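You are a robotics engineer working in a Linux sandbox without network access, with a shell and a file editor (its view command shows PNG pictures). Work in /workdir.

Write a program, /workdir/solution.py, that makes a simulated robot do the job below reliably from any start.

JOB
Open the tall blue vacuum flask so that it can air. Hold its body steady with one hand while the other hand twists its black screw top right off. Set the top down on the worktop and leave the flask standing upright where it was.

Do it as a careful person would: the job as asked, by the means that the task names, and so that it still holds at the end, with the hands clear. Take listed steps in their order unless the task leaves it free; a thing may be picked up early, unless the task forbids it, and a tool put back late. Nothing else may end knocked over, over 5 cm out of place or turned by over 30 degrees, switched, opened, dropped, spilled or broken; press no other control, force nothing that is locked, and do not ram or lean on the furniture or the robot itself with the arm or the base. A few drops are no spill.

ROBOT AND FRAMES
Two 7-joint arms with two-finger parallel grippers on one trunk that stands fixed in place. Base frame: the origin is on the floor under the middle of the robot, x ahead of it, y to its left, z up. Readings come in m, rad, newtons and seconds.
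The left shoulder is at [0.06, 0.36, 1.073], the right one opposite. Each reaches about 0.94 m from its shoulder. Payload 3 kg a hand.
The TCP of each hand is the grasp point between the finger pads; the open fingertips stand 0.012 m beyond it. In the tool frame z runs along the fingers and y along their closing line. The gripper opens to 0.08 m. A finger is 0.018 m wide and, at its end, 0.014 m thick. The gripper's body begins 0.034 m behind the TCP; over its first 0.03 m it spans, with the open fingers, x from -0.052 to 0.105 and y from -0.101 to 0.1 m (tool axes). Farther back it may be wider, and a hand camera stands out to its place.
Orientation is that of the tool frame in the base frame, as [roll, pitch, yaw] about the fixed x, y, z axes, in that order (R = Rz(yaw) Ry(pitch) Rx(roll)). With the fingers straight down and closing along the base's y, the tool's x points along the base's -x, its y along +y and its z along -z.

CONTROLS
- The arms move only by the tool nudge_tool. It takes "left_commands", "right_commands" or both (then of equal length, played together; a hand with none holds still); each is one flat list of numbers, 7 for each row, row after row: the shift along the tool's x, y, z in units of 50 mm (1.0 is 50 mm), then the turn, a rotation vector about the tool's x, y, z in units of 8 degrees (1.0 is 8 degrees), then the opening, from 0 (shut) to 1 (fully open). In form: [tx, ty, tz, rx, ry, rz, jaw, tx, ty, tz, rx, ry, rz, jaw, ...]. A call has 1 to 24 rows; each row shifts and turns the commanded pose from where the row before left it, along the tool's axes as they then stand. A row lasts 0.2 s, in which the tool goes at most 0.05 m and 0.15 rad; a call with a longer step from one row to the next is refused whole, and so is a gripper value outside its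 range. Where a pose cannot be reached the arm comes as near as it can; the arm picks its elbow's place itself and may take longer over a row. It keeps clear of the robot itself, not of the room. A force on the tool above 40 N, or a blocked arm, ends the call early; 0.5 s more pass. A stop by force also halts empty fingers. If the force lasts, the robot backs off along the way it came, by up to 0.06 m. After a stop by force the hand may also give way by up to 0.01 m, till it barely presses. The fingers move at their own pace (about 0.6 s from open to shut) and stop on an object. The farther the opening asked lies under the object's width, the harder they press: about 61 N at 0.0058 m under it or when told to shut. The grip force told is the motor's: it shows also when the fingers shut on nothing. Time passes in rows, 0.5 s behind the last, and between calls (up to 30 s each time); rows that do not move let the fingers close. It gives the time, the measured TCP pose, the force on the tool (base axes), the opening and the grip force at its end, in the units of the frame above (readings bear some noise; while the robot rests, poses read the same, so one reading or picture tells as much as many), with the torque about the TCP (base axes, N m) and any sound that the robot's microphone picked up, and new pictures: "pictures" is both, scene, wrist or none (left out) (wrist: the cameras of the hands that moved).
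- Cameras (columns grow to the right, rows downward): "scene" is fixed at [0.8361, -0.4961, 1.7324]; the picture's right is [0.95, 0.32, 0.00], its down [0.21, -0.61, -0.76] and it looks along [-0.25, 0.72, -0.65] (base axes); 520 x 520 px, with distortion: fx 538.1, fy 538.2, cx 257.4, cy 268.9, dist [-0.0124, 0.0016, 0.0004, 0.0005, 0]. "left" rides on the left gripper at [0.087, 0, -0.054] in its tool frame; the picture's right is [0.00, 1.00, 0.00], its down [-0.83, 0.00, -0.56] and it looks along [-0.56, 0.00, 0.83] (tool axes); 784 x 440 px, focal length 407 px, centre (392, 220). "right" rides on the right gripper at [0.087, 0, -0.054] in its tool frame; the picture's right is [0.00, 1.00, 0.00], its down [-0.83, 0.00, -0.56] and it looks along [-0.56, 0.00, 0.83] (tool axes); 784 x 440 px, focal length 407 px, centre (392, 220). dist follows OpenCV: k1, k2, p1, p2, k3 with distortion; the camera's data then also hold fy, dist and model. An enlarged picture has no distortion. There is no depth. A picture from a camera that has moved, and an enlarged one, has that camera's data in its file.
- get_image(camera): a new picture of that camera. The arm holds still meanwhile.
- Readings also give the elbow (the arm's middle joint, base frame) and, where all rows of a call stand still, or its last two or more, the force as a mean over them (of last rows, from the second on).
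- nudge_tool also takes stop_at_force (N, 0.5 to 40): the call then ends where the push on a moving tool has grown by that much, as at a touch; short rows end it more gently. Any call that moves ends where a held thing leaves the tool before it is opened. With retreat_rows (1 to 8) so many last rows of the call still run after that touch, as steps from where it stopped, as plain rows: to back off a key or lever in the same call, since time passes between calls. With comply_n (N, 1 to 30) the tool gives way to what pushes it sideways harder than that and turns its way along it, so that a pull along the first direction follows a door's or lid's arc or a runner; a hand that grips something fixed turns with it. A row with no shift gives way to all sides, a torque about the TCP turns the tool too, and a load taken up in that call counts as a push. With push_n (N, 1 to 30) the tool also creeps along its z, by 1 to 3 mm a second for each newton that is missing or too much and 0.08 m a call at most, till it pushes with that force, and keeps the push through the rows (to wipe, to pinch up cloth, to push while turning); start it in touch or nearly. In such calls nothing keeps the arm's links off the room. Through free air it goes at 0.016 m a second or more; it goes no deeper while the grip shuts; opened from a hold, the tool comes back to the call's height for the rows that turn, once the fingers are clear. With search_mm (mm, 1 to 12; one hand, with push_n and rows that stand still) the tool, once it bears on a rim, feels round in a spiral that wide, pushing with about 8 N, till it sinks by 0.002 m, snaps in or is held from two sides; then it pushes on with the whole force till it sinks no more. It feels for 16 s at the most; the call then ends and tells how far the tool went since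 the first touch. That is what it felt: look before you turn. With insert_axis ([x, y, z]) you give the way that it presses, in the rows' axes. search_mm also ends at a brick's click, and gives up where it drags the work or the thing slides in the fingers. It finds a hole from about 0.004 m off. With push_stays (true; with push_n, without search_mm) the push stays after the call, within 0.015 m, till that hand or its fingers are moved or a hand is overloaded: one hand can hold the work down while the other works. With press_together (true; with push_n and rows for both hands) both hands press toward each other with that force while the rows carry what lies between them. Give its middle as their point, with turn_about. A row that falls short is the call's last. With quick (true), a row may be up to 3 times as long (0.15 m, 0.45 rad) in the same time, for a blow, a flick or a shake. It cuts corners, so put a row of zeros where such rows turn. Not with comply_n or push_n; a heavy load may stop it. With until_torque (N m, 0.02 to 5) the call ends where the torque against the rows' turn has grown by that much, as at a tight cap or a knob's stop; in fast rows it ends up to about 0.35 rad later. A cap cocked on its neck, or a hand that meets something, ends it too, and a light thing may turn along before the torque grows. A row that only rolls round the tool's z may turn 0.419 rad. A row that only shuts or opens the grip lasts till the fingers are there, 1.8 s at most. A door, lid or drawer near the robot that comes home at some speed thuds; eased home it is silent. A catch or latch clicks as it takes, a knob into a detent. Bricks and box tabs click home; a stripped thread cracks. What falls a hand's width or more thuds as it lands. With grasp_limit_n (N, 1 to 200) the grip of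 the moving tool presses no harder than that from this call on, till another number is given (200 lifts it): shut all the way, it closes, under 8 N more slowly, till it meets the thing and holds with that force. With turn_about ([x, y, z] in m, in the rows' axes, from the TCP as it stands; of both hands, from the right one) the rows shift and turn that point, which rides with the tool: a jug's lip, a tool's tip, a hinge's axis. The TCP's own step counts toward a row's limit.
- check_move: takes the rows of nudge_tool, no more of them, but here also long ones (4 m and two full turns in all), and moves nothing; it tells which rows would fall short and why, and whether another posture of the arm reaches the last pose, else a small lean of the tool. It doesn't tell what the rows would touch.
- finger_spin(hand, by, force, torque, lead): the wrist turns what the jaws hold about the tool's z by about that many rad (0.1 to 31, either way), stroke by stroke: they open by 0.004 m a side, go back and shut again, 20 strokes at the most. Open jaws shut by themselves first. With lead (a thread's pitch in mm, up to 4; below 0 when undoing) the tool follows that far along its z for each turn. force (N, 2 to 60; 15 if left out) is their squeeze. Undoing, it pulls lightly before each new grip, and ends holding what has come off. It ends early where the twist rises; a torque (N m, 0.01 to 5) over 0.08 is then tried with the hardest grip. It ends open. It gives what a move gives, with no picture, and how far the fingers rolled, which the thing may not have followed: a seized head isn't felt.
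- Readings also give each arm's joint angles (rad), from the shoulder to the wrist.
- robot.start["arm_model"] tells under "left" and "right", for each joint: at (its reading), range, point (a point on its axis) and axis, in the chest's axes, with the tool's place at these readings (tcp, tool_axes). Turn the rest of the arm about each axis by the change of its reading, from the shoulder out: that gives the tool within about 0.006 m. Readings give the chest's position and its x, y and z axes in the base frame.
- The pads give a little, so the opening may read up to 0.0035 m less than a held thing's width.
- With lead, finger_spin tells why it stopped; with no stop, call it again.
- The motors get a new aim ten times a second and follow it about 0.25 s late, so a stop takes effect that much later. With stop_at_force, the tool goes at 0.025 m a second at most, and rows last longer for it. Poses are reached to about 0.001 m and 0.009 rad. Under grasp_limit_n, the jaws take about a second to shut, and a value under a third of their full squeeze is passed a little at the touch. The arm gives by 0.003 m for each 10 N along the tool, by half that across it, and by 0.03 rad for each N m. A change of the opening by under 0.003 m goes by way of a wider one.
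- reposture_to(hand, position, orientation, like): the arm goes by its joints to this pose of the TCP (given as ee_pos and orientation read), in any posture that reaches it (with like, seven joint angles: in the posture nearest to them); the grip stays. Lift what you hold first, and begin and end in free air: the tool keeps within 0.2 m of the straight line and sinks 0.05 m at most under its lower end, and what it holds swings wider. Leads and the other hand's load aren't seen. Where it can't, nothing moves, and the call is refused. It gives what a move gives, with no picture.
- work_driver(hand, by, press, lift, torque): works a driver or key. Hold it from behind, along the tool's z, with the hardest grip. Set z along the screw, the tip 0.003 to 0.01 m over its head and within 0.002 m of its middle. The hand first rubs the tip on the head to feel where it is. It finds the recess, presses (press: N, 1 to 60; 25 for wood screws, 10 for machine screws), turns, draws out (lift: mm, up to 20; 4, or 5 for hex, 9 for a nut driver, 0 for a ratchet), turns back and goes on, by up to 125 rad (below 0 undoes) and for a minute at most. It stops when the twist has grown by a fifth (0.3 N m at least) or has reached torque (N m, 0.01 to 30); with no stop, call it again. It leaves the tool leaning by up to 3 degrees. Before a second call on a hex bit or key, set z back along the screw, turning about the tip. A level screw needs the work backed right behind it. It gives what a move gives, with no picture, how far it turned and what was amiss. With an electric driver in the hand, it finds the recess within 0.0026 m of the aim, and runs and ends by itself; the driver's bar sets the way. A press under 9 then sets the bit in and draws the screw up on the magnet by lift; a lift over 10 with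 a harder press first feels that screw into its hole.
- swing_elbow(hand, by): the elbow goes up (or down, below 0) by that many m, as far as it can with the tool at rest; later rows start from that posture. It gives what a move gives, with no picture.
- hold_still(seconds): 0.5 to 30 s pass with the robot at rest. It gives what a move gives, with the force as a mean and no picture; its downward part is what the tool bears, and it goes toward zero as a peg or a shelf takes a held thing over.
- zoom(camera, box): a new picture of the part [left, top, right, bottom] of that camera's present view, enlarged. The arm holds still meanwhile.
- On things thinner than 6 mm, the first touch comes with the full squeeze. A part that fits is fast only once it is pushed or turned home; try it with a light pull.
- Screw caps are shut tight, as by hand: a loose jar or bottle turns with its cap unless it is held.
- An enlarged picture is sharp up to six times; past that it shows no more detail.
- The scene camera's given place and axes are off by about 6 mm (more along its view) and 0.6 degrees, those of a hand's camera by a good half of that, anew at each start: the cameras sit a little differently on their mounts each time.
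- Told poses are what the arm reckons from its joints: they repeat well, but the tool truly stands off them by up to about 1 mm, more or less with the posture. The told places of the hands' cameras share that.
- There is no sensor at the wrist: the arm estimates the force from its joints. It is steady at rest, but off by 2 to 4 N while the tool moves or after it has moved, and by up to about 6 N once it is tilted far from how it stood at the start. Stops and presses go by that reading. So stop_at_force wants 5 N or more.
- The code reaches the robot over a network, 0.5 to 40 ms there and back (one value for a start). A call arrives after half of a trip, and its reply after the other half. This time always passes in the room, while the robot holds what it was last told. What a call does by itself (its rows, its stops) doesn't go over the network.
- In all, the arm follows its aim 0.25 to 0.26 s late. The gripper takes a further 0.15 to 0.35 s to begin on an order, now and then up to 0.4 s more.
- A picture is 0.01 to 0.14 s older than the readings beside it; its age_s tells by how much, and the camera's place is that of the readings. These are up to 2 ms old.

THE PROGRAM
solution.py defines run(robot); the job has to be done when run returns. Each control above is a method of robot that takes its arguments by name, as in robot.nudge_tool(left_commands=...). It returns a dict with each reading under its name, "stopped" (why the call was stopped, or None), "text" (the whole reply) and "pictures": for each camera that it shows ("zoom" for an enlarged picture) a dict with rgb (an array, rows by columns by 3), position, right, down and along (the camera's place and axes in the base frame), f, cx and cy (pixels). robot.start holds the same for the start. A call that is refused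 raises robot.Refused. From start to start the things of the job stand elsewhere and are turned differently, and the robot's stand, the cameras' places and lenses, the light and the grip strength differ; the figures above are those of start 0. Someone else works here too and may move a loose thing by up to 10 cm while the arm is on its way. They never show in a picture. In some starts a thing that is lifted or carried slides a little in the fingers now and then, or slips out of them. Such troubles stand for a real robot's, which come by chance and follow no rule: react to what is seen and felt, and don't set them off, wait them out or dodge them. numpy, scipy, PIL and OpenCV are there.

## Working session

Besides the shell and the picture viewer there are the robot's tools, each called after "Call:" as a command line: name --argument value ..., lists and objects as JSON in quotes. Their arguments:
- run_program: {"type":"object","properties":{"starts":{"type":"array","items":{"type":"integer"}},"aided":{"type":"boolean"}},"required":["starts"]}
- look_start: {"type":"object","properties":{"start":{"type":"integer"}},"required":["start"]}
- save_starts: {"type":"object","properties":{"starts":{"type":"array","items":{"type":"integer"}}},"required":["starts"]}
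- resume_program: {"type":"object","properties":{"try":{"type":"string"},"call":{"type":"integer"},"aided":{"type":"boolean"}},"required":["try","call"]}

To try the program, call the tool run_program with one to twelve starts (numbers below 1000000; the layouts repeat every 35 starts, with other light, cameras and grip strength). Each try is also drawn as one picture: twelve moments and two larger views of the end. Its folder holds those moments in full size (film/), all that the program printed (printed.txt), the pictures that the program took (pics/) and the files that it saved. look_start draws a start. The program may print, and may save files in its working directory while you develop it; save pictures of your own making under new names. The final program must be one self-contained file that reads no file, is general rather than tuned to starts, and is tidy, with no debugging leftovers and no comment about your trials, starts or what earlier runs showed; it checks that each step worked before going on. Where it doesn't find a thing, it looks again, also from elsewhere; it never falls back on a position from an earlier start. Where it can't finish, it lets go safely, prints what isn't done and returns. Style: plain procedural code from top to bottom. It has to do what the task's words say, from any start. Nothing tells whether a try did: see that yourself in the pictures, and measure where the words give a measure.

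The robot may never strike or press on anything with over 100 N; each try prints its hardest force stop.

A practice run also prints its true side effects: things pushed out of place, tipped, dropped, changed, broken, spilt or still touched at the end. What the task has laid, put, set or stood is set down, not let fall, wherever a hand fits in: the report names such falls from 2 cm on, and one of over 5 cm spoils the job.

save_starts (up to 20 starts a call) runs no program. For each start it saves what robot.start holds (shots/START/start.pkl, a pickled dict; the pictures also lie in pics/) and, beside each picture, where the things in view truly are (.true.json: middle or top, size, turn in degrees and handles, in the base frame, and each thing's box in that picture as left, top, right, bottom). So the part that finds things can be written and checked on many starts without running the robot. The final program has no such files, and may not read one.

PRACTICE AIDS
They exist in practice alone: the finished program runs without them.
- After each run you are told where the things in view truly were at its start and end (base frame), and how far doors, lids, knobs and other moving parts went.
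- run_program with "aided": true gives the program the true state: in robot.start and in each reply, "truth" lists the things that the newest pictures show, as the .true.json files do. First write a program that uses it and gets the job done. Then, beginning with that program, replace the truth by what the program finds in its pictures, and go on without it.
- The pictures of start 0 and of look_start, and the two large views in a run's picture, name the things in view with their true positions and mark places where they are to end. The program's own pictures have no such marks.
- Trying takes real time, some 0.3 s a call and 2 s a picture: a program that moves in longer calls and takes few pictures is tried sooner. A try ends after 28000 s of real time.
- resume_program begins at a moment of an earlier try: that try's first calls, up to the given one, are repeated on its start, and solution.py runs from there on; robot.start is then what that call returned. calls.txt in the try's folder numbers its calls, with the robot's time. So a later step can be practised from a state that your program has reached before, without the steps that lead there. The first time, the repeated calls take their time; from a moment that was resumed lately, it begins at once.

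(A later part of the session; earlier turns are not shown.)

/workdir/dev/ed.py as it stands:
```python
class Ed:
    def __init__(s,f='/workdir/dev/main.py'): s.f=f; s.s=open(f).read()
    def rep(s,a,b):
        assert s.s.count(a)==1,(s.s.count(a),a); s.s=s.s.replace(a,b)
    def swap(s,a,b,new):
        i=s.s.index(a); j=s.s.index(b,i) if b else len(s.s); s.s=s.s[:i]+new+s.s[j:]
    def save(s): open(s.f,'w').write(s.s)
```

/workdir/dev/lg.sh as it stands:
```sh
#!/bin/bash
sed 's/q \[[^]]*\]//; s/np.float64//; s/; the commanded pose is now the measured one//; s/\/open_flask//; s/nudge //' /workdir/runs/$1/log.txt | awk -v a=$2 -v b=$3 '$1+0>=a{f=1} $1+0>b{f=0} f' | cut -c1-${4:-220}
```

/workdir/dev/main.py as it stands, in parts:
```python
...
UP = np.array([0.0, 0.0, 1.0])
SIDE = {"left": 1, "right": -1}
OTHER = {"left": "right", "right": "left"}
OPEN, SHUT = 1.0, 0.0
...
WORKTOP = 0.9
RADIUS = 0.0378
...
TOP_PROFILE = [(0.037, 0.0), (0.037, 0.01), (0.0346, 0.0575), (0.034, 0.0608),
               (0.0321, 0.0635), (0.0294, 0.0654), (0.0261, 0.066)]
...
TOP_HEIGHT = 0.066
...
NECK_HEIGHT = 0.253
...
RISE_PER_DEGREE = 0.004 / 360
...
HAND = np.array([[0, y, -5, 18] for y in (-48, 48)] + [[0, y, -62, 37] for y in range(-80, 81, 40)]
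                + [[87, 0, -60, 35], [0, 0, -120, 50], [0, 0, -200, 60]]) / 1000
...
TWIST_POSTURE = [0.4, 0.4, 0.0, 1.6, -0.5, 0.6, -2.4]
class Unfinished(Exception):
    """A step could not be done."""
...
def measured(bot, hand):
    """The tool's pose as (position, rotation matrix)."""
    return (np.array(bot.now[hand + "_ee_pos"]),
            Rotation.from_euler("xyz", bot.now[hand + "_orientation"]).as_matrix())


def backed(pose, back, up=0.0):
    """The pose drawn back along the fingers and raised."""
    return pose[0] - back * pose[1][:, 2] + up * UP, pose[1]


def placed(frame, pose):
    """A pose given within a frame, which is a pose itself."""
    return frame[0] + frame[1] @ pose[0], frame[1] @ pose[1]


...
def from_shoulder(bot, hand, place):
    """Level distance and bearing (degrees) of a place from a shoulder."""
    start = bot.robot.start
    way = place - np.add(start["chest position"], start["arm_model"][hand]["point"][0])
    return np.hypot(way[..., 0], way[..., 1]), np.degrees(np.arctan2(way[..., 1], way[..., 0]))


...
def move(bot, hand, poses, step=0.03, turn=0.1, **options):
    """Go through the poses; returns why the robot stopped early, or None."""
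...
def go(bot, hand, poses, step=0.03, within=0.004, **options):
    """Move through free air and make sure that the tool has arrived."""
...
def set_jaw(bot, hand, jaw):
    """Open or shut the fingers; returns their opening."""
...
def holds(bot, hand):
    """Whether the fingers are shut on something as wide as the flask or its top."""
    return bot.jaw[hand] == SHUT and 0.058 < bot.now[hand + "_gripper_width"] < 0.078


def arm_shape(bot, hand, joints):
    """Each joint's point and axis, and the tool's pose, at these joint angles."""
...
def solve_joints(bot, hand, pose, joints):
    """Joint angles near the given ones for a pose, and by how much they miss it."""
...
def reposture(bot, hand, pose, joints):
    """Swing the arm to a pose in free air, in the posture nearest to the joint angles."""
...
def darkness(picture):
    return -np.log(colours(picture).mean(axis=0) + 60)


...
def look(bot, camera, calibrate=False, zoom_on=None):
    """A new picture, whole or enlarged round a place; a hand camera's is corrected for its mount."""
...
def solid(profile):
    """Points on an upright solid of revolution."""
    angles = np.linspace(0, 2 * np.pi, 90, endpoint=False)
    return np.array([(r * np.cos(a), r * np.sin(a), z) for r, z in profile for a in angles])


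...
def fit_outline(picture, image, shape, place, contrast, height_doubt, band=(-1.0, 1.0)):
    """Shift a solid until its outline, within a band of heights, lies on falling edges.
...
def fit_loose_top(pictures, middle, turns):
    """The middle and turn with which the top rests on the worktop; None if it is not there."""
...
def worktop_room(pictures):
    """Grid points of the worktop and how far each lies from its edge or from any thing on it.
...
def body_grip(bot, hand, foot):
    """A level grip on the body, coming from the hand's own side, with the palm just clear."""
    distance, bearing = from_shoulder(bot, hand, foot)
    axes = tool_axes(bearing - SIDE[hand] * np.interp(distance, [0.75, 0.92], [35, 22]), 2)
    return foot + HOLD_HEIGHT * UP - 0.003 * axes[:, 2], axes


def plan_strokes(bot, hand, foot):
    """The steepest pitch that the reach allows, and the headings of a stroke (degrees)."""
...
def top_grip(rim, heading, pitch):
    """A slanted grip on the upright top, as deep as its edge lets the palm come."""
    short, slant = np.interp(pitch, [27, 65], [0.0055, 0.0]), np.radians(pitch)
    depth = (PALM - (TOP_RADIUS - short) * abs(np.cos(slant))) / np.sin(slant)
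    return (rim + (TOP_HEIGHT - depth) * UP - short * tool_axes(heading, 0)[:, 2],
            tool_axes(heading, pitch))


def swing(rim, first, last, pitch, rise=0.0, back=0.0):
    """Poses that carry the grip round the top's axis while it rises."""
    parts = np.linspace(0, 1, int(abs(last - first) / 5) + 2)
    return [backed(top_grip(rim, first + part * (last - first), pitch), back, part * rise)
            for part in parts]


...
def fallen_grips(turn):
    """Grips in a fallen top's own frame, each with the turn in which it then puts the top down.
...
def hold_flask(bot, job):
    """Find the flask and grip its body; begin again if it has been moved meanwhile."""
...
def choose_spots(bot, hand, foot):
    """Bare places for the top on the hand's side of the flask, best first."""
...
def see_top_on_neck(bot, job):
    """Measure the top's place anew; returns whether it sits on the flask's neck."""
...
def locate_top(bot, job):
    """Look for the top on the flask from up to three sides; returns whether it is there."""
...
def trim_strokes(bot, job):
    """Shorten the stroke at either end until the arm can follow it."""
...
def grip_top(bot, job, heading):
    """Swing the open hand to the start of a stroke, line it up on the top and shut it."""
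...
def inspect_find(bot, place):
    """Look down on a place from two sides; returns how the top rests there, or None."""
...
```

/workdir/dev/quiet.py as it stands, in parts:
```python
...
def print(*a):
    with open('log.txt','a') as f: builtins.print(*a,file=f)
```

```bash
cd /workdir && cat dev/x1.py; dev/lg.sh 015_start1 60 125 200; cat dev/t10.py
```

```text
def run(robot):
    bot = SimpleNamespace(robot=robot, now=dict(robot.start), jaw=dict.fromkeys(SIDE, SHUT))
    bot.aim = {hand: measured(bot, hand) for hand in SIDE}
    np.set_printoptions(precision=4, suppress=True, linewidth=200)
    hand = max(SIDE, key=lambda h: bot.aim[h][0][2]); o = OTHER[hand]
    def tell(tag):
        t = [t for t in bot.now.get('truth') or [] if 'flask' in t['name']]
        print(tag, bot.now[hand + '_ft_force'][2], bot.now[hand + '_torque'][2], [(x['centre'][2], x['yaw'], x['tilt']) for x in t], bot.now['stopped'])
    bot.now.update(robot.get_image(camera=hand)); tell('start')
    c = np.array([t for t in bot.now['truth'] if t['name'] == 'flask cup'][0]['centre'])
    def pull():
        g = bot.aim[hand]
        move(bot, hand, [backed(g, 0, 0.005)] * 3, 0.002); tell('pull')
        move(bot, hand, [g], 0.002)
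    def turn(a):
        p, R = bot.aim[hand]
        move(bot, hand, [(c + turned(a) @ (p - c), turned(a) @ R)]); tell('turn %d' % a)
    pull()
    for a in (5, 5, 5, 5, 10, 10):
        turn(a)
    pull()
60 l grip_top/unscrew_top 92.6 [0.7571, 0.2077, 1.1464] F [1.1, 0.7, -0.5] w 0.08 
61 l set_jaw/grip_top/unscrew_top 94.3 [0.757, 0.2076, 1.1462] F [0.4, 1.0, -0.2] w 0.072 
62 l unscrew_top 97.6 [0.7566, 0.2073, 1.1468] F [-0.6, -0.1, -0.2] w 0.072 
63 l unscrew_top 99.2 [0.7574, 0.2077, 1.1483] F [-0.3, -0.7, -8.7] w 0.072 
64 l unscrew_top 99.9 [0.757, 0.2076, 1.1469] F [-1.1, -0.3, -1.9] w 0.072 
65 l set_jaw/unscrew_top 101.0 [0.7569, 0.2073, 1.1458] F [0.3, 0.4, -1.1] w 0.08 
66 l grip_top/unscrew_top 104.8 [0.7409, 0.2177, 1.1912] F [1.2, 0.1, -1.1] w 0.08 
67 look left see_top_on_neck/grip_top [([0.757, 0.207, 1.027], -126.0, 1), ([0.757, 0.208, 1.135], 161.0, 1)]
  = fit_outline (array([0.7573, 0.2079, 1.1014]), (0.9057971014492754)) 
68 l grip_top/unscrew_top 106.6 [0.758, 0.2076, 1.1482] F [0.6, 1.1, 2.8] w 0.08 
69 l set_jaw/grip_top/unscrew_top 108.1 [0.758, 0.2075, 1.148] F [-0.1, 1.4, 0.7] w 0.073 
70 l unscrew_top 111.4 [0.7573, 0.2079, 1.1484] F [-0.3, 0.1, 2.1] w 0.073 
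71 l unscrew_top 113.0 [0.7582, 0.2078, 1.1499] F [-1.5, 0.5, -8.2] w 0.073 
72 l unscrew_top 114.5 [0.7581, 0.2077, 1.1487] F [-1.2, 0.4, 3.3] w 0.073 
73 l set_jaw/unscrew_top 116.5 [0.7586, 0.2078, 1.1478] F [0.3, -0.9, -1.3] w 0.08 
74 l grip_top/unscrew_top 120.3 [0.7393, 0.2161, 1.192] F [0.5, 1.5, 0.2] w 0.08 
75 l grip_top/unscrew_top 121.0 [0.7408, 0.2177, 1.1905] F [0.9, 1.4, -0.9] w 0.08 
76 look left see_top_on_neck/grip_top [([0.757, 0.207, 1.027], -126.0, 1), ([0.757, 0.208, 1.136], -141.0, 1)]
  = fit_outline (array([0.7571, 0.2081, 1.1019]), (0.8992805755395683)) 
77 l grip_top/unscrew_top 122.8 [0.7578, 0.2088, 1.1465] F [-0.1, 0.2, -0.1] w 0.08 
78 l set_jaw/grip_top/unscrew_top 124.3 [0.7576, 0.2085, 1.1467] F [1.2, 1.8, 0.6] w 0.073 
79 l unscrew_top 127.6 [0.7571, 0.2085, 1.1472] F [0.8, -0.1, 0.9] w 0.073 
80 l unscrew_top 129.2 [0.7576, 0.2083, 1.1516] F [1.1, -0.3, -1.8] w 0.073 
81 l unscrew_top 131.5 [0.7589, 0.2089, 1.1807] F [-0.2, 1.2, -4.5] w 0.0665  stopped in row 9 (left hand): the force on the tool changed by as much as was asked; the commanded pose now lies on the ro
82 l unscrew_top 133.6 [0.7561, 0.2068, 1.1784] F [-0.8, 1.0, 1.1] w 0.0665  stops so far: 1, the hardest at 45 N stopped in row 7 (left hand): the force on the tool passed its limit at 45 N (the read
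83 l set_jaw/unscrew_top 134.7 [0.7561, 0.2069, 1.1772] F [-0.2, 0.8, 0.3] w 0.08  stops so far: 1, the hardest at 45 N
84 l grip_top/unscrew_top 138.1 [0.7406, 0.2159, 1.1929] F [0.5, 0.4, -0.4] w 0.08  stops so far: 1, the hardest at 45 N
85 l grip_top/unscrew_top 138.8 [0.7398, 0.2176, 1.1912] F [0.0, 1.3, 0.0] w 0.08  stops so far: 1, the hardest at 45 N
86 look left see_top_on_neck/grip_top [([0.758, 0.206, 1.027], -124.0, 0), ([0.758, 0.206, 1.136], -84.0, 0)]
  = fit_outline (array([0.7573, 0.2066, 1.1017]), (0.8768115942028986)) 
87 l grip_top/unscrew_top 140.6 [0.7571, 0.207, 1.1462] F [0.2, -0.1, -0.9] w 0.08  stops so far: 1, the hardest at 45 N
88 l set_jaw/grip_top/unscrew_top 142.2 [0.7569, 0.2065, 1.1472] F [1.0, 0.6, -1.1] w 0.0722  stops so far: 1, the hardest at 45 N
89 l unscrew_top 146.1 [0.7583, 0.2093, 1.1485] F [2.1, 6.1, 0.2] w 0.0727  stops so far: 1, the hardest at 45 N
90 l unscrew_top 147.6 [0.7592, 0.21, 1.1516] F [5.6, 3.5, -2.1] w 0.0727  stops so far: 1, the hardest at 45 N
91 l unscrew_top 148.3 [0.759, 0.2098, 1.1492] F [5.3, 4.6, 3.2] w 0.0727  stops so far: 1, the hardest at 45 N
92 l set_jaw/unscrew_top 150.8 [0.761, 0.212, 1.1492] F [0.3, -0.2, -1.2] w 0.08  stops so far: 1, the hardest at 45 N
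93 l grip_top/unscrew_top 154.6 [0.7372, 0.2105, 1.19] F [1.4, -0.2, -0.4] w 0.08  stops so far: 1, the hardest at 45 N
94 l grip_top/unscrew_top 155.3 [0.7402, 0.2163, 1.1915] F [0.5, -1.6, -0.8] w 0.08  stops so far: 1, the hardest at 45 N
95 look left see_top_on_neck/grip_top [([0.76, 0.212, 1.027], -107.0, 0), ([0.76, 0.212, 1.136], -51.0, 0)]
  = fit_outline (array([0.7597, 0.2123, 1.1021]), (0.9130434782608695)) 
96 l grip_top/unscrew_top 156.3 [0.7382, 0.224, 1.2017] F [1.1, 0.7, -0.5] w 0.08  stops so far: 1, the hardest at 45 N
97 look left see_top_on_neck/grip_top [([0.76, 0.212, 1.027], -107.0, 0), ([0.76, 0.212, 1.136], -51.0, 0)]
  = fit_outline (array([0.7595, 0.2123, 1.102 ]), (0.90625)) 
98 l grip_top/unscrew_top 158.3 [0.7597, 0.212, 1.1477] F [-0.5, 1.2, 0.5] w 0.08  stops so far: 1, the hardest at 45 N
99 l set_jaw/grip_top/unscrew_top 160.0 [0.7597, 0.2121, 1.1476] F [-0.9, 1.6, -0.5] w 0.072  stops so far: 1, the hardest at 45 N
100 l unscrew_top 163.3 [0.7601, 0.2124, 1.1479] F [-1.0, 0.4, 0.0] w 0.072  stops so far: 1, the hardest at 45 N
101 l unscrew_top 164.8 [0.7604, 0.2125, 1.1524] F [0.7, 0.3, -2.8] w 0.072  stops so far: 1, the hardest at 45 N
102 l unscrew_top 168.2 [0.7602, 0.2131, 1.2174] F [1.1, 0.0, -2.5] w 0.072  stops so far: 1, the hardest at 45 N
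103 l set_down 170.1 [0.7847, 0.3608, 1.2166] F [1.7, 0.4, -0.5] w 0.0  heard: thud, thud stops so far: 1, the hardest at 45 N stopped in row 7 (left hand): the held thing left the tool
104 l set_down 171.9 [0.7839, 0.3572, 1.2168] F [2.3, 0.2, 0.0] w 0.0  left hand out of reach, approached as far as the arm can: row 6 (row 6: the arm is stretched; short by 0.001 m and 0.087 rad) hea
105 l set_jaw/set_down 173.5 [0.7839, 0.3572, 1.2164] F [1.8, 0.2, 0.6] w 0.08  stops so far: 1, the hardest at 45 N
106 l set_down 175.1 [0.7841, 0.3608, 1.2658] F [1.8, -0.3, -2.2] w 0.08  stops so far: 1, the hardest at 45 N
107 l open_flask 175.8 [0.7839, 0.3606, 1.2605] F [0.1, 0.9, -0.4] w 0.08  stops so far: 1, the hardest at 45 N
108 l locate_top 177.7 [0.7183, 0.2119, 1.2599] F [-0.1, 1.2, -1.0] w 0.08  stops so far: 1, the hardest at 45 N
109 look left see_top_on_neck/locate_top [([0.76, 0.212, 1.027], -107.0, 1)]
  = fit_outline (array([0.7597, 0.2123, 1.0605]), (0.7333333333333333)) 
110 l locate_top 178.9 [0.7045, 0.1966, 1.2957] F [1.1, 0.1, -0.5] w 0.08  stops so far: 1, the hardest at 45 N
111 look left see_top_on_neck/locate_top [([0.76, 0.212, 1.027], -107.0, 1)]
  = fit_outline (array([0.763 , 0.2067, 1.043 ]), (0.3492063492063492)) 
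112 l locate_top 180.8 [0.7284, 0.2204, 1.2416] F [-0.6, 0.9, -0.1] w 0.08  stops so far: 1, the hardest at 45 N
113 look left see_top_on_neck/locate_top [([0.76, 0.212, 1.027], -107.0, 1)]
  = fit_outline (array([0.7612, 0.2123, 1.0553]), (0.6125)) 
114 l set_jaw/withdraw 181.6 [0.7283, 0.2208, 1.2416] F [-0.7, 0.3, -1.0] w 0.08  stops so far: 1, the hardest at 45 N
115 l withdraw 182.9 [0.7144, 0.2242, 1.2729] F [1.4, 0.9, -2.1] w 0.08  stops so far: 1, the hardest at 45 N
116 l withdraw 184.7 [0.6965, 0.2284, 1.3139] F [1.5, 1.8, 1.1] w 0.08  stops so far: 1, the hardest at 45 N
117 repos l reposture/withdraw 189.6 [0.4502, 0.3997, 1.3205] F [1.3, 0.4, -0.9] w 0.08  stops so far: 1, the hardest at 45 N
118 r set_jaw/withdraw 190.7 [0.7556, 0.2029, 0.9839] F [0.0, -0.5, 0.2] w 0.08  stops so far: 1, the hardest at 45 N
119 r withdraw 192.1 [0.7404, 0.1719, 0.9851] F [-0.6, -0.3, 0.9] w 0.08  stops so far: 1, the hardest at 45 N
120 r withdraw 196.4 [0.6801, 0.0416, 1.3007] F [0.9, 0.2, -0.5] w 0.08  stops so far: 1, the hardest at 45 N
121 repos r reposture/withdraw 199.9 [0.4502, -0.4001, 1.32] F [2.7, -2.3, -1.0] w 0.08  stops so far: 1, the hardest at 45 N
122 l find_fallen_top/retrieve_top 201.2 [0.5497, 0.3498, 1.3203] F [0.0, 0.6, -1.4] w 0.08  stops so far: 1, the hardest at 45 N
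123 look left find_fallen_top/retrieve_top [([0.761, 0.209, 1.026], -107.0, 0)]
124 l find_fallen_top/retrieve_top 202.8 [0.4507, 0.4003, 1.3193] F [0.0, -0.8, -0.6] w 0.08  stops so far: 1, the hardest at 45 N
125 r find_fallen_top/retrieve_top 204.1 [0.5496, -0.3497, 1.3201] F [0.7, -2.4, -0.4] w 0.08  stops so far: 1, the hardest at 45 N
import main as M, pickle, json, numpy as np
from types import SimpleNamespace as NS
def balls(pose): return pose[0]+M.HAND[:,:3]@pose[1].T
r=M.HAND[:,3]
for i in (1,4,7,9,11,13,15,19,23,32,34):
    S=pickle.load(open(f'../shots/{i}/start.pkl','rb'));bot=NS(robot=NS(start=S))
    t=[t for c in ('left','right','scene') for t in json.load(open(f'../shots/{i}/pics/000_{c}.true.json'))['things'] if t['name']=='vacuum flask'][0]
    foot=np.r_[t['centre'][:2],.9];h=min(M.SIDE,key=lambda h:M.from_shoulder(bot,h,foot)[0]);s=M.SIDE[h]
    plan=M.plan_strokes(bot,h,foot);H=balls(M.body_grip(bot,M.OTHER[h],foot));o=[]
    inward=plan.first if s>0 else plan.last
    for head in (plan.middle,inward,inward-s*25):
        for ahead in (-.03,0,.04,.08):
            for b in np.arange(.05,.3,.005):
                ok=True
                for up in np.arange(0,.26,.03):
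                    g=M.top_grip(foot+[ahead,s*b,up],head,plan.pitch)
                    if not M.keeps_clear(g,foot) or (np.linalg.norm(balls(g)[:,None]-H,axis=2)-r-r[:,None]).min()<.005 or np.hypot(ahead,b)<.09: ok=False;break
                if ok:break
            o.append('%3.0f'%(b*1000))
        o.append('|')
    print('%2d'%i,foot[:2],'p%.0f'%plan.pitch,'h%.0f'%(s*inward),*o)
```

```bash
cd /workdir/dev && cp main.py main_v2.py && cat > e20.py <<'EOF'
from ed import Ed
e = Ed()
e.rep("NECK_HEIGHT = 0.253\n", "NECK_HEIGHT = 0.253\nCARRY_HEIGHT = NECK_HEIGHT + 0.018\n")
e.swap("def keeps_clear(", "def reposture(", '''def hand_balls(pose):
    return np.c_[pose[0] + HAND[:, :3] @ pose[1].T, HAND[:, 3]]


def flask_balls(foot):
    heights = np.linspace(0, NECK_HEIGHT - 0.02, 12)
    return np.array([[*(foot + height * UP), RADIUS + 0.007] for height in heights])


def keeps_clear(pose, obstacles, forearm=()):
    """Whether a hand in this pose, and points of its forearm, stay off worktop and obstacles."""
    balls = np.vstack([hand_balls(pose), *([*point, 0.07] for point in forearm)])
    gaps = np.linalg.norm(balls[:, None, :3] - obstacles[:, :3], axis=2) - obstacles[:, 3]
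    return (np.minimum(gaps.min(axis=1), balls[:, 2] - WORKTOP) - balls[:, 3]).min() > 0.004


def rehearse(bot, hand, joints, poses, obstacles):
    """Joint angles at the end of a path; None if the arm would fall short or touch on the way."""
    for (here, axes), (there, wanted) in zip(poses, poses[1:]):
        spin = Rotation.from_matrix(axes.T @ wanted).as_rotvec()
        count = int(max(np.linalg.norm(there - here) / 0.04, np.linalg.norm(spin) / 0.25)) + 2
        for part in np.linspace(0, 1, count):
            pose = here + part * (there - here), axes @ cv2.Rodrigues(part * spin)[0]
            joints, miss = solve_joints(bot, hand, pose, joints)
            elbow, wrist = arm_shape(bot, hand, joints)[0][3:5]
            if miss > 0.001 or not keeps_clear(pose, obstacles, np.linspace(elbow, wrist, 8)):
                return None
    return list(joints)


''')
e.rep('''    return SimpleNamespace(first=first, last=last, middle=(first + last) / 2,
''', '''    return SimpleNamespace(first=first, last=last, middle=(first + last) / 2,
                           setting=bearing - SIDE[hand] * 12,
''')
e.rep('''"""The steepest pitch that the reach allows, and the headings of a stroke (degrees)."""''',
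      '''"""The steepest pitch in reach, and the headings of a stroke and for setting down (degrees)."""''')
e.rep('''def survey_pose(''', '''def way_down(start, down):
    """Poses that take a held top to just above its place: level at first, then sinking."""
    way = down[0] - start[0]
    level = way * [1, 1, 0] * 0.08 / max(0.08, np.hypot(*way[:2]))
    return [(start[0] + level, down[1]), backed(down, 0, max(0.05, -way[2] - 0.07)),
            backed(down, 0, 0.04)]


def survey_pose(''')
e.rep('''    for grip, rest in fallen_grips(top[1]):
        pick = placed(top, grip)
        if not keeps_clear(pick, foot):''', '''    flask = flask_balls(foot)
    for grip, rest in fallen_grips(top[1]):
        pick = placed(top, grip)
        if not keeps_clear(pick, flask):''')
e.swap("        way_in = [above, near, pick]", "    return None\n\n\n# ---------------------------------------------------------------- steps", '''        way_in, raised = [above, near, pick], backed(pick, 0, 0.05)
        for roll in (-2.4, -0.8, 0.8, 2.0):
            ready = rehearse(bot, hand, TWIST_POSTURE[:6] + [roll], way_in[::-1], flask)
            lifted = ready and rehearse(bot, hand, ready, way_in + [raised], flask)
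            for put in puts if lifted else []:
                if can_set_down(bot, hand, lifted, raised, placed(put, grip), flask):
                    return SimpleNamespace(grip=grip, above=above, joints=ready, put=put)
''')
e.rep('''def survey_pose(''', '''def can_set_down(bot, hand, joints, start, down, obstacles):
    """Whether the arm can take the top down from a pose, and draw back, without touching."""
    way = [start, *way_down(start, down), down, backed(down, 0.11, 0.02)]
    return keeps_clear(down, obstacles) and rehearse(bot, hand, joints, way, obstacles) is not None


def survey_pose(''')
e.swap("def withdraw(", "    here = bot.aim[hand]\n    if here[0][2] < WORKTOP + 0.37", '''def let_go(bot, hand):
    """Lower what hangs in the hand until it rests, and open the fingers."""
    here = bot.aim[hand]
    if holds(bot, hand) and here[1][2, 2] < -0.2:
        move(bot, hand, [backed(here, 0, WORKTOP - here[0][2])], 0.003, stop_at_force=6)
    set_jaw(bot, hand, OPEN)


def withdraw(bot, hand):
    """Let go, draw back and up, and park."""
    if np.allclose(bot.aim[hand][0], bot.parked[hand][0][0]):
        return
    let_go(bot, hand)
''')
e.swap("def choose_spots(", "def see_top_on_neck(", '''def choose_spots(bot, hand, foot):
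    """Bare places for the top on the hand's side: first those near the flask, away from the edge."""
    plan = plan_strokes(bot, hand, foot)
    start = top_grip(foot + CARRY_HEIGHT * UP, plan.middle, plan.pitch)
    holder = hand_balls(body_grip(bot, OTHER[hand], foot)) + [0, 0, 0, 0.02]
    obstacles = np.vstack([flask_balls(foot), holder])
    pictures, spots = [], []
    while len(pictures) < 4 and not spots:
        go(bot, hand, [survey_pose(hand, foot, plan.middle, len(pictures))])
        pictures.append(look(bot, hand, calibrate=True))
        if len(pictures) < 2:
            continue
        grid, room = worktop_room(pictures[-2:])
        ahead, beside = grid[..., 0] - foot[0], SIDE[hand] * (grid[..., 1] - foot[1])
        bare = (room > 0.06) & (beside > 0.12) & (beside < 0.33) & (np.abs(ahead) < 0.15)
        merit = 0.6 * np.minimum(room, 0.12) - np.hypot(ahead - 0.02, beside)
        while bare.any() and len(spots) < 7:
            spot = grid[bare][merit[bare].argmax()]
            fit = can_set_down(bot, hand, bot.now[hand + "_joint angles"], start,
                               top_grip(spot, plan.setting, plan.pitch), obstacles)
            spots += [spot] if fit else []
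            bare &= np.linalg.norm(grid - spot, axis=-1) > (0.07 if fit else 0.015)
    return spots


''')
e.swap("def unscrew_top(", "def inspect_find(", '''def has_slid(bot, job):
    """Whether the fingers have closed in on the tapering top since the pull began."""
    return abs(bot.now[job.twister + "_gripper_width"] - job.width) > 0.0012


def pull_top(bot, job, heading):
    """Pull lightly on the top and, if it follows, raise it; returns whether it is off its thread."""
    hand, plan = job.twister, job.plan
    seated, job.width = bot.aim[hand], bot.now[hand + "_gripper_width"]
    height, force = measured(bot, hand)[0][2], bot.now[hand + "_ft_force"][2]
    move(bot, hand, [backed(seated, 0, 0.005)] * 3, 0.002)
    if not holds(bot, job.holder):
        raise Unfinished("the flask's body left the holding hand")
    if measured(bot, hand)[0][2] > height + 0.0033 and bot.now[hand + "_ft_force"][2] > force - 6:
        rim = job.rim + 0.015 * UP
        lift = swing(rim, heading, plan.middle, plan.pitch, WORKTOP + CARRY_HEIGHT - rim[2])
        if not move(bot, hand, lift, 0.008, stop_at_force=10) or has_slid(bot, job):
            return True
    move(bot, hand, [seated], 0.005, stop_at_force=20)
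    return False


def unscrew_top(bot, job):
    """Turn the top anticlockwise until it lifts off. One that lies loose on the neck is only lifted."""
    hand, plan = job.twister, job.plan
    heading, stroke = plan.middle, plan.last - plan.first
    for _ in range(int(4 * 360 / stroke)):
        grip_top(bot, job, heading)
        heading = plan.first if job.loose else plan.last
        if not job.loose:
            poses = swing(job.rim, plan.first, plan.last, plan.pitch, stroke * RISE_PER_DEGREE)
            stop = move(bot, hand, poses + poses[-1:])
            if stop:
                raise Unfinished(stop)
            job.rim = job.rim + stroke * RISE_PER_DEGREE * UP
        job.loose = pull_top(bot, job, heading)
        if job.loose:
            return
        set_jaw(bot, hand, OPEN)
    raise Unfinished("the top does not come off")


def hangs_clear(bot, job):
    """Whether the raised top still sits well in the fingers, its rim above the neck."""
    if has_slid(bot, job):
        return False
    picture = look(bot, job.twister)
    image, shape = darkness(picture), solid(TOP_PROFILE)
    guesses = [np.r_[job.rim[:2], WORKTOP + CARRY_HEIGHT - sag] for sag in np.arange(0, 0.04, 0.008)]
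    rim, share = max((fit_outline(picture, image, shape, guess, 0.06, 0.02) for guess in guesses),
                     key=lambda fit: fit[1])
    return share < 0.5 or rim[2] > WORKTOP + NECK_HEIGHT + 0.006


def set_down(bot, hand, grip, puts):
    """Lower the top at the first of the places where it finds footing, let go and look at it.

    Returns whether it rests there; it does not if it has left the fingers on the way.
    """
    start = bot.aim[hand]
    for put in puts:
        down = placed(put, grip)
        way = way_down(start, down)
        touched = (not move(bot, hand, way)
                   and move(bot, hand, [backed(down, 0, -0.012)], 0.0025, stop_at_force=6))
        if not holds(bot, hand):
            return False
        if touched and measured(bot, hand)[0][2] < down[0][2] + 0.025:
            set_jaw(bot, hand, OPEN)
            move(bot, hand, [backed(bot.aim[hand], 0.04), backed(bot.aim[hand], 0.11, 0.02)], 0.012)
            return fit_loose_top([look(bot, hand)], put[0], [put[1]]) is not None
        move(bot, hand, [backed(bot.aim[hand], 0, start[0][2] - bot.aim[hand][0][2]), start])
    raise Unfinished("the top found no footing on the worktop")


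def open_flask(bot, job):
    """Hold the body, twist the top off and stand it on the worktop; returns whether it stands."""
    hold_flask(bot, job)
    hand, plan = job.twister, job.plan
    job.spots = {hand: choose_spots(bot, hand, job.foot)}
    if not job.spots[hand]:
        raise Unfinished("there is no bare place for the top")
    grip = top_grip(-TOP_HEIGHT / 2 * UP, plan.setting, plan.pitch)
    puts = [(spot + TOP_HEIGHT / 2 * UP, np.eye(3)) for spot in job.spots[hand]]
    for _ in range(4):
        job.opened = not locate_top(bot, job)
        if job.opened:
            break
        trim_strokes(bot, job)
        unscrew_top(bot, job)
        job.opened = hangs_clear(bot, job) and set_down(bot, hand, grip, puts)
        if job.opened:
            return True
        print("The top has slipped; looking for it to take it anew.")
        let_go(bot, hand)
        go(bot, hand, [backed(bot.aim[hand], 0, WORKTOP + 0.36 - bot.aim[hand][0][2])])
    return False


''')
e.rep("opened=False)", "loose=False, opened=False)")
e.save()
EOF
python3 e20.py && cat > t11.py <<'EOF'
import main as M, pickle, json, numpy as np, time
from types import SimpleNamespace as NS
for i in range(35):
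    try: S=pickle.load(open(f'../shots/{i}/start.pkl','rb'))
    except Exception: continue
    bot=NS(robot=NS(start=S))
    t=[t for c in ('left','right','scene') for t in json.load(open(f'../shots/{i}/pics/000_{c}.true.json'))['things'] if t['name']=='vacuum flask'][0]
    foot=np.r_[t['centre'][:2],.9];h=min(M.SIDE,key=lambda h:M.from_shoulder(bot,h,foot)[0]);s=M.SIDE[h]
    plan=M.plan_strokes(bot,h,foot)
    ob=np.vstack([M.flask_balls(foot),M.hand_balls(M.body_grip(bot,M.OTHER[h],foot))+[0,0,0,.02]])
    start=M.top_grip(foot+M.CARRY_HEIGHT*M.UP,plan.middle,plan.pitch)
    q,miss=M.solve_joints(bot,h,start,M.TWIST_POSTURE)
    o=[];t0=time.time()
    for ahead in (-.08,-.04,0,.04,.08):
        for b in np.arange(.12,.335,.01):
            if M.can_set_down(bot,h,q,start,M.top_grip(foot+[ahead,s*b,0],plan.setting,plan.pitch),ob): o.append('%3.0f'%(b*1000));break
        else: o.append('  -')
    print('%2d'%i,foot[:2],'d%.2f'%M.from_shoulder(bot,h,foot)[0],'p%.0f'%plan.pitch,'miss %.4f'%miss,*o,'%.1fs'%(time.time()-t0))
EOF
python3 t11.py
```

```text
 0 [0.89  0.069] d0.88 p37 miss 0.0000 120 140 150 150   - 0.7s
 1 [0.756 0.207] d0.71 p66 miss 0.0000   -   -   -   -   - 1.4s
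 2 [ 0.772 -0.048] d0.78 p59 miss 0.0001   -   -   -   - 140 1.2s
 3 [0.711 0.025] d0.73 p64 miss 0.0001   -   -   -   -   - 1.5s
 4 [0.691 0.005] d0.72 p65 miss 0.0001   -   -   -   -   - 1.5s
 5 [ 0.758 -0.076] d0.75 p61 miss 0.0001   -   -   -   -   - 1.4s
 6 [0.716 0.088] d0.71 p66 miss 0.0001   -   -   -   -   - 1.3s
 7 [0.822 0.048] d0.82 p50 miss 0.0000   -   - 140 150 130 0.8s
 8 [0.859 0.069] d0.85 p44 miss 0.0001 120 140 140 150 140 0.2s
 9 [0.89  0.021] d0.90 p33 miss 0.0000 120 140 140 140   - 0.6s
10 [ 0.703 -0.211] d0.66 p72 miss 0.0000   -   -   -   -   - 1.3s
11 [ 0.703 -0.204] d0.66 p72 miss 0.0000   -   -   -   -   - 1.3s
12 [ 0.695 -0.124] d0.68 p70 miss 0.0000   -   -   -   -   - 1.3s
13 [ 0.787 -0.227] d0.74 p63 miss 0.0000   -   -   -   -   - 1.3s
14 [0.851 0.106] d0.83 p49 miss 0.0000   - 150 150 150 140 0.7s
15 [ 0.729 -0.038] d0.74 p63 miss 0.0001   -   -   -   -   - 1.4s
16 [ 0.794 -0.208] d0.75 p62 miss 0.0002   -   -   -   -   - 1.3s
17 [ 0.783 -0.027] d0.80 p56 miss 0.0001   -   -   - 140 130 0.9s
18 [0.785 0.178] d0.75 p62 miss 0.0001   -   -   -   -   - 1.3s
19 [0.671 0.169] d0.64 p72 miss 0.0000   -   -   -   -   - 1.2s
20 [ 0.786 -0.073] d0.78 p58 miss 0.0001   -   -   -   - 140 1.2s
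21 [0.783 0.088] d0.77 p59 miss 0.0001   -   -   -   - 140 1.2s
22 [ 0.836 -0.045] d0.84 p47 miss 0.0000   - 140 140 150 140 0.6s
23 [ 0.788 -0.118] d0.77 p60 miss 0.0001   -   -   -   - 140 1.1s
24 [ 0.691 -0.142] d0.67 p71 miss 0.0000   -   -   -   -   - 1.3s
25 [0.828 0.051] d0.83 p49 miss 0.0000   -   - 140 150 130 0.8s
26 [0.76  0.165] d0.73 p64 miss 0.0002   -   -   -   -   - 1.3s
27 [0.86  0.043] d0.86 p42 miss 0.0001 120 140 140 150 140 0.2s
28 [0.824 0.13 ] d0.80 p56 miss 0.0001   -   -   -   - 140 1.2s
29 [ 0.682 -0.103] d0.67 p71 miss 0.0000   -   -   -   -   - 1.4s
30 [ 0.806 -0.028] d0.82 p52 miss 0.0001   -   - 140 140 130 0.7s
31 [ 0.757 -0.039] d0.77 p60 miss 0.0001   -   -   -   -   - 1.4s
32 [ 0.786 -0.042] d0.79 p57 miss 0.0001   -   -   -   - 140 1.2s
33 [0.757 0.057] d0.76 p61 miss 0.0001   -   -   -   -   - 1.5s
34 [0.843 0.015] d0.86 p43 miss 0.0001 120 140 140 140 130 0.2s
```

```bash
cd /workdir/dev && cat > t12.py <<'EOF'
import main as M, pickle, json, numpy as np, time, cv2
from scipy.spatial.transform import Rotation
from types import SimpleNamespace as NS
np.set_printoptions(precision=3,suppress=True,linewidth=200)
for i in (1,20):
    S=pickle.load(open(f'../shots/{i}/start.pkl','rb'))
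    bot=NS(robot=NS(start=S))
    t=[t for c in ('left','right','scene') for t in json.load(open(f'../shots/{i}/pics/000_{c}.true.json'))['things'] if t['name']=='vacuum flask'][0]
    foot=np.r_[t['centre'][:2],.9];h=min(M.SIDE,key=lambda h:M.from_shoulder(bot,h,foot)[0]);s=M.SIDE[h]
    plan=M.plan_strokes(bot,h,foot)
    F=M.flask_balls(foot);H=M.hand_balls(M.body_grip(bot,M.OTHER[h],foot))+[0,0,0,.02]
    start=M.top_grip(foot+M.CARRY_HEIGHT*M.UP,plan.middle,plan.pitch)
    q,miss=M.solve_joints(bot,h,start,M.TWIST_POSTURE)
    down=M.top_grip(foot+[0,s*.18,0],plan.setting,plan.pitch)
    for p in [start,*M.way_down(start,down),down,M.backed(down,.11,.02)]:
        q,miss=M.solve_joints(bot,h,p,q)
        b=M.hand_balls(p)
        g=[(np.linalg.norm(b[:,None,:3]-O[:,:3],axis=2)-O[:,3]-b[:,3:]).min(axis=1) for O in (F,H)]
        print(i,p[0],'%.4f'%miss,[(round(x.min(),3),x.argmin()) for x in g],q)
EOF
python3 t12.py | sed 's/np.float64//g; s/np.int64//g'
```

```text
1 [0.756 0.207 1.216] 0.0000 [((0.037), (0)), ((0.076), (1))] [ 0.165  0.249  0.084  1.503 -0.147  0.987 -2.833]
1 [0.756 0.287 1.216] 0.0000 [((0.035), (1)), ((0.099), (1))] [-0.029  0.211  0.117  1.553  0.137  0.986 -3.54 ]
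1 [0.756 0.387 1.146] 0.0220 [((0.066), (6)), ((0.124), (6))] [-0.563  0.26   0.543  1.702  0.078  0.843 -3.598]
1 [0.756 0.387 0.985] 0.0002 [((0.049), (6)), ((0.043), (6))] [-0.637  0.466  0.62   1.897 -0.11   0.492 -3.598]
1 [0.756 0.387 0.945] 0.0000 [((0.049), (6)), ((0.03), (6))] [-0.606  0.531  0.581  1.912 -0.151  0.415 -3.583]
1 [0.715 0.405 1.066] 0.0007 [((0.086), (6)), ((0.109), (1))] [-1.083  0.326  1.044  1.984 -0.118  0.624 -3.598]
20 [ 0.785 -0.073  1.219] 0.0001 [((0.04), (0)), ((0.078), (0))] [ 0.296  0.431  0.137  1.289 -0.245  0.896 -2.785]
20 [ 0.785 -0.153  1.219] 0.0000 [((0.041), (0)), ((0.103), (0))] [ 0.006  0.347  0.296  1.428  0.095  0.854 -3.513]
20 [ 0.785 -0.254  1.149] 0.0055 [((0.084), (0)), ((0.135), (2))] [-0.526  0.376  0.735  1.657 -0.007  0.696 -3.598]
20 [ 0.785 -0.254  0.988] 0.0002 [((0.069), (2)), ((0.055), (2))] [-0.466  0.565  0.65   1.828 -0.126  0.363 -3.598]
20 [ 0.785 -0.254  0.948] 0.0000 [((0.069), (2)), ((0.043), (2))] [-0.434  0.628  0.609  1.837 -0.157  0.291 -3.593]
20 [ 0.737 -0.286  1.062] 0.0002 [((0.112), (7)), ((0.123), (0))] [-0.893  0.407  1.037  1.987 -0.139  0.455 -3.598]
```

```bash
cd /workdir/dev && sed -i 's/^    o=\[\];t0=time.time()/    o=[];t0=time.time();import sys;plan.setting=plan.middle-s*float(sys.argv[1])/; s/for i in range(35)/for i in (0,1,2,4,7,9,10,13,15,19,23,32,34)/' t11.py && for a in 0 12; do python3 t11.py $a; done
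```

```text
 0 [0.89  0.069] d0.88 p37 miss 0.0000 170 180 180 180 160 0.1s
 1 [0.756 0.207] d0.71 p66 miss 0.0000 160 180 170 170 170 0.1s
 2 [ 0.772 -0.048] d0.78 p59 miss 0.0001 160 160 170 160 160 0.1s
 4 [0.691 0.005] d0.72 p65 miss 0.0001 140 150 160 160 150 0.1s
 7 [0.822 0.048] d0.82 p50 miss 0.0000 160 170 180 170 160 0.1s
 9 [0.89  0.021] d0.90 p33 miss 0.0000 160 180 170 180 160 0.1s
10 [ 0.703 -0.211] d0.66 p72 miss 0.0000 150 170 170 170 170 0.1s
13 [ 0.787 -0.227] d0.74 p63 miss 0.0000 170 180 180 170 170 0.1s
15 [ 0.729 -0.038] d0.74 p63 miss 0.0001 150 160 170 160 160 0.1s
19 [0.671 0.169] d0.64 p72 miss 0.0000 140 170 170 170 160 0.1s
23 [ 0.788 -0.118] d0.77 p60 miss 0.0001 160 170 180 170 160 0.1s
32 [ 0.786 -0.042] d0.79 p57 miss 0.0001 160 160 170 160 160 0.1s
34 [0.843 0.015] d0.86 p43 miss 0.0001 160 170 170 170 160 0.1s
 0 [0.89  0.069] d0.88 p37 miss 0.0000 150 160 160 170 150 0.1s
 1 [0.756 0.207] d0.71 p66 miss 0.0000 150 160 170 160 160 0.1s
 2 [ 0.772 -0.048] d0.78 p59 miss 0.0001 140 150 160 160 150 0.1s
 4 [0.691 0.005] d0.72 p65 miss 0.0001 130 130 150 150 150 0.1s
 7 [0.822 0.048] d0.82 p50 miss 0.0000 140 160 160 160 150 0.1s
 9 [0.89  0.021] d0.90 p33 miss 0.0000 140 160 160 160 150 0.1s
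10 [ 0.703 -0.211] d0.66 p72 miss 0.0000 140 160 170 160 160 0.1s
13 [ 0.787 -0.227] d0.74 p63 miss 0.0000 160 160 170 160 160 0.1s
15 [ 0.729 -0.038] d0.74 p63 miss 0.0001 130 140 160 150 150 0.1s
19 [0.671 0.169] d0.64 p72 miss 0.0000 130 150 160 160 150 0.1s
23 [ 0.788 -0.118] d0.77 p60 miss 0.0001 150 150 170 160 150 0.1s
32 [ 0.786 -0.042] d0.79 p57 miss 0.0001 140 150 160 160 150 0.1s
34 [0.843 0.015] d0.86 p43 miss 0.0001 140 160 150 160 150 0.1s
```

```bash
cd /workdir/dev && cat > e21.py <<'EOF'
from ed import Ed
e = Ed()
e.rep('''                           setting=bearing - SIDE[hand] * 12,
''', '')
e.rep('''"""The steepest pitch in reach, and the headings of a stroke and for setting down (degrees)."""''',
      '''"""The steepest pitch that the reach allows, and the headings of a stroke (degrees)."""''')
e.s = e.s.replace("plan.setting", "plan.middle")
e.rep("(beside > 0.12)", "(beside > 0.14)")
e.save()
EOF
python3 e21.py && cd .. && cat dev/main.py dev/x2.py dev/wrap.py > solution.py && python3 -c "import ast;ast.parse(open('solution.py').read())"; cat dev/x2.py | head -5
```

```text
# ======== development: let the top fall on purpose, to practise the recovery
_set_down = set_down; DROPPED = []
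def set_down(bot, hand, grip, puts):
```

Call:
run_program --starts '[13,34,16,28,29,30,31,33,1,32]' --aided true

```text
start 13: the program ran to its end; ended at 259 s after 160 calls; force stops 0; side effects: none; picture: runs/018_start13/film.png
truly, at the start (base frame, m): vacuum flask middle [0.787, -0.227, 1.026], turned -159.0 degrees; flask cup middle [0.787, -0.227, 1.132], turned -160.0 degrees
truly, at the end (base frame, m): vacuum flask middle [0.787, -0.227, 1.026], turned -160.0 degrees
truly, parts that move: pan cupboard drawer slides from 0 (shut) to 595 (open) mm: 0 at the start, 0 to 0 on the way, 0 at the end
The top has slipped; looking for it to take it anew.
Setback: the top lies where no hand can take it
Setback: the top lies where no hand can take it
Setback: the top lies where no hand can take it
Not done: the top is not set down

start 34: the program ran to its end; ended at 520 s after 300 calls; force stops 0; side effects: none; picture: runs/018_start34/film.png
truly, at the start (base frame, m): vacuum flask middle [0.843, 0.015, 1.026], turned -120.0 degrees
truly, at the end (base frame, m): vacuum flask middle [0.842, 0.016, 1.026], turned -120.0 degrees
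truly, parts that move: pan cupboard drawer slides from 0 (shut) to 595 (open) mm: 0 at the start, 0 to 0 on the way, 0 at the end; dial turns from 0 (shut) to 355 (open) degrees: 0 at the start, 0 to 0 on the way, 0 at the end; kitchen scale tare button slides from 0 (shut) to 2 (open) mm: -0 at the start, -0 to -0 on the way, -0 at the end; top drawer unit drawer slides from 0 (shut) to 595 (open) mm: 0 at the start, 0 to 0 on the way, 0 at the end; second drawer unit drawer slides from 0 (shut) to 595 (open) mm: 0 at the start, 0 to 0 on the way, 0 at the end; switch turns from 0 (shut) to 14 (open) degrees: 0 at the start, 0 to 0 on the way, 0 at the end
The top has slipped; looking for it to take it anew.
Setback: the top lies where no hand can take it
Setback: the top lies where no hand can take it
Not done: the top is not set down

start 16: the program ran to its end; ended at 346 s after 205 calls; force stops 0; side effects: flask/cap was dropped, not set down; picture: runs/018_start16/film.png
truly, at the start (base frame, m): vacuum flask middle [0.794, -0.208, 1.026], turned 57.0 degrees
truly, at the end (base frame, m): vacuum flask middle [0.793, -0.208, 1.026], turned 58.0 degrees
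truly, parts that move: pan cupboard drawer slides from 0 (shut) to 595 (open) mm: 0 at the start, 0 to 0 on the way, 0 at the end; store cupboard drawer slides from 0 (shut) to 595 (open) mm: 0 at the start, 0 to 0 on the way, 0 at the end
The top has slipped; looking for it to take it anew.
Done: the flask stands open where it was, and its top stands on the worktop.

start 28: the program ran to its end; ended at 344 s after 202 calls; force stops 0; side effects: none; picture: runs/018_start28/film.png
truly, at the start (base frame, m): vacuum flask middle [0.824, 0.13, 1.026], turned 163.0 degrees; flask cup middle [0.824, 0.13, 1.132], turned 163.0 degrees
truly, at the end (base frame, m): vacuum flask middle [0.824, 0.129, 1.026], turned 162.0 degrees
truly, parts that move: pan cupboard drawer slides from 0 (shut) to 595 (open) mm: 0 at the start, 0 to 0 on the way, 0 at the end; dial turns from 0 (shut) to 355 (open) degrees: 0 at the start, 0 to 0 on the way, 0 at the end; top drawer unit drawer slides from 0 (shut) to 595 (open) mm: 0 at the start, 0 to 0 on the way, 0 at the end; kitchen scale tare button slides from 0 (shut) to 2 (open) mm: -0 at the start, -0 to -0 on the way, -0 at the end; second drawer unit drawer slides from 0 (shut) to 595 (open) mm: 0 at the start, 0 to 0 on the way, 0 at the end
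The top has slipped; looking for it to take it anew.
Done: the flask stands open where it was, and its top stands on the worktop.

start 29: the program ran to its end; ended at 430 s after 268 calls; force stops 0; side effects: flask/cap on the floor; picture: runs/018_start29/film.png
truly, at the start (base frame, m): vacuum flask middle [0.682, -0.103, 1.026], turned 152.0 degrees; flask cup middle [0.682, -0.103, 1.132], turned 152.0 degrees
truly, at the end (base frame, m): vacuum flask middle [0.684, -0.103, 1.027], turned 159.0 degrees
truly, parts that move: pan cupboard drawer slides from 0 (shut) to 595 (open) mm: 0 at the start, 0 to 0 on the way, 0 at the end; store cupboard drawer slides from 0 (shut) to 595 (open) mm: 0 at the start, 0 to 0 on the way, 0 at the end; kitchen scale tare button slides from 0 (shut) to 2 (open) mm: -0 at the start, -0 to -0 on the way, -0 at the end; switch turns from 0 (shut) to 14 (open) degrees: 0 at the start, 0 to 0 on the way, 0 at the end
The top has slipped; looking for it to take it anew.
Setback: the top is nowhere to be seen on the worktop
Setback: the top is nowhere to be seen on the worktop
Setback: the top is nowhere to be seen on the worktop
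Not done: the top is not set down

start 30: the program ran to its end; ended at 305 s after 188 calls; force stops 0; side effects: none; picture: runs/018_start30/film.png
truly, at the start (base frame, m): vacuum flask middle [0.806, -0.028, 1.026], turned -119.0 degrees; flask cup middle [0.806, -0.028, 1.132], turned -119.0 degrees
truly, at the end (base frame, m): vacuum flask middle [0.806, -0.028, 1.026], turned -117.0 degrees
truly, parts that move: pan cupboard drawer slides from 0 (shut) to 595 (open) mm: 0 at the start, 0 to 0 on the way, 0 at the end; dial turns from 0 (shut) to 355 (open) degrees: 0 at the start, 0 to 0 on the way, 0 at the end
The top has slipped; looking for it to take it anew.
The top has slipped; looking for it to take it anew.
Done: the flask stands open where it was, and its top stands on the worktop.

start 31: the program ran to its end; ended at 342 s after 205 calls; force stops 0; side effects: none; picture: runs/018_start31/film.png
truly, at the start (base frame, m): vacuum flask middle [0.757, -0.039, 1.026], turned 88.0 degrees; flask cup middle [0.757, -0.039, 1.132], turned 87.0 degrees
truly, at the end (base frame, m): vacuum flask middle [0.757, -0.039, 1.026], turned 93.0 degrees
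truly, parts that move: pan cupboard drawer slides from 0 (shut) to 595 (open) mm: 0 at the start, 0 to 0 on the way, 0 at the end
The top has slipped; looking for it to take it anew.
Setback: the top was lost from sight
Setback: the top was lost from sight
Setback: the top was lost from sight
Not done: the top is not set down

start 33: the program ran to its end; ended at 330 s after 205 calls; force stops 0; side effects: none; picture: runs/018_start33/film.png
truly, at the start (base frame, m): vacuum flask middle [0.757, 0.057, 1.026], turned -106.0 degrees; flask cup middle [0.757, 0.057, 1.132], turned -106.0 degrees
truly, at the end (base frame, m): vacuum flask middle [0.757, 0.057, 1.026], turned -106.0 degrees
truly, parts that move: pan cupboard drawer slides from 0 (shut) to 595 (open) mm: 0 at the start, 0 to 0 on the way, 0 at the end; dial turns from 0 (shut) to 355 (open) degrees: 0 at the start, 0 to 0 on the way, 0 at the end; kitchen scale tare button slides from 0 (shut) to 2 (open) mm: -0 at the start, -0 to -0 on the way, -0 at the end; top drawer unit drawer slides from 0 (shut) to 595 (open) mm: 0 at the start, 0 to 0 on the way, 0 at the end; second drawer unit drawer slides from 0 (shut) to 595 (open) mm: 0 at the start, 0 to 0 on the way, 0 at the end; switch turns from 0 (shut) to 14 (open) degrees: 0 at the start, 0 to 0 on the way, 0 at the end
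The top has slipped; looking for it to take it anew.
Done: the flask stands open where it was, and its top stands on the worktop.

start 1: the program ran to its end; ended at 369 s after 220 calls; force stops 0; side effects: none; picture: runs/018_start1/film.png
truly, at the start (base frame, m): vacuum flask middle [0.756, 0.207, 1.026], turned -127.0 degrees; flask cup middle [0.756, 0.207, 1.132], turned -127.0 degrees
truly, at the end (base frame, m): vacuum flask middle [0.757, 0.205, 1.026], turned -127.0 degrees
truly, parts that move: pan cupboard drawer slides from 0 (shut) to 595 (open) mm: 0 at the start, 0 to 0 on the way, 0 at the end; top drawer unit drawer slides from 0 (shut) to 595 (open) mm: 0 at the start, 0 to 0 on the way, 0 at the end; kitchen scale tare button slides from 0 (shut) to 2 (open) mm: -0 at the start, -0 to -0 on the way, -0 at the end; second drawer unit drawer slides from 0 (shut) to 595 (open) mm: 0 at the start, 0 to 0 on the way, 0 at the end
The top has slipped; looking for it to take it anew.
Setback: the top lies where no hand can take it
Setback: the top lies where no hand can take it
Setback: the top lies where no hand can take it
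Not done: the top is not set down

start 32: the program ran to its end; ended at 288 s after 184 calls; force stops 0; side effects: flask/cap on the floor; picture: runs/018_start32/film.png
truly, at the start (base frame, m): vacuum flask middle [0.786, -0.042, 1.026], turned -167.0 degrees; flask cup middle [0.786, -0.042, 1.132], turned -168.0 degrees
truly, at the end (base frame, m): vacuum flask middle [0.786, -0.042, 1.026], turned -161.0 degrees
truly, parts that move: pan cupboard drawer slides from 0 (shut) to 595 (open) mm: 0 at the start, 0 to 0 on the way, 0 at the end; dial turns from 0 (shut) to 355 (open) degrees: 0 at the start, 0 to 0 on the way, 0 at the end
The top has slipped; looking for it to take it anew.
Setback: the left hand falls short by 0.006 m
Setback: the left hand falls short by 0.005 m
Setback: the left hand falls short by 0.006 m
Setback: the left hand falls short by 0.006 m
Not done: the top is not set down
```

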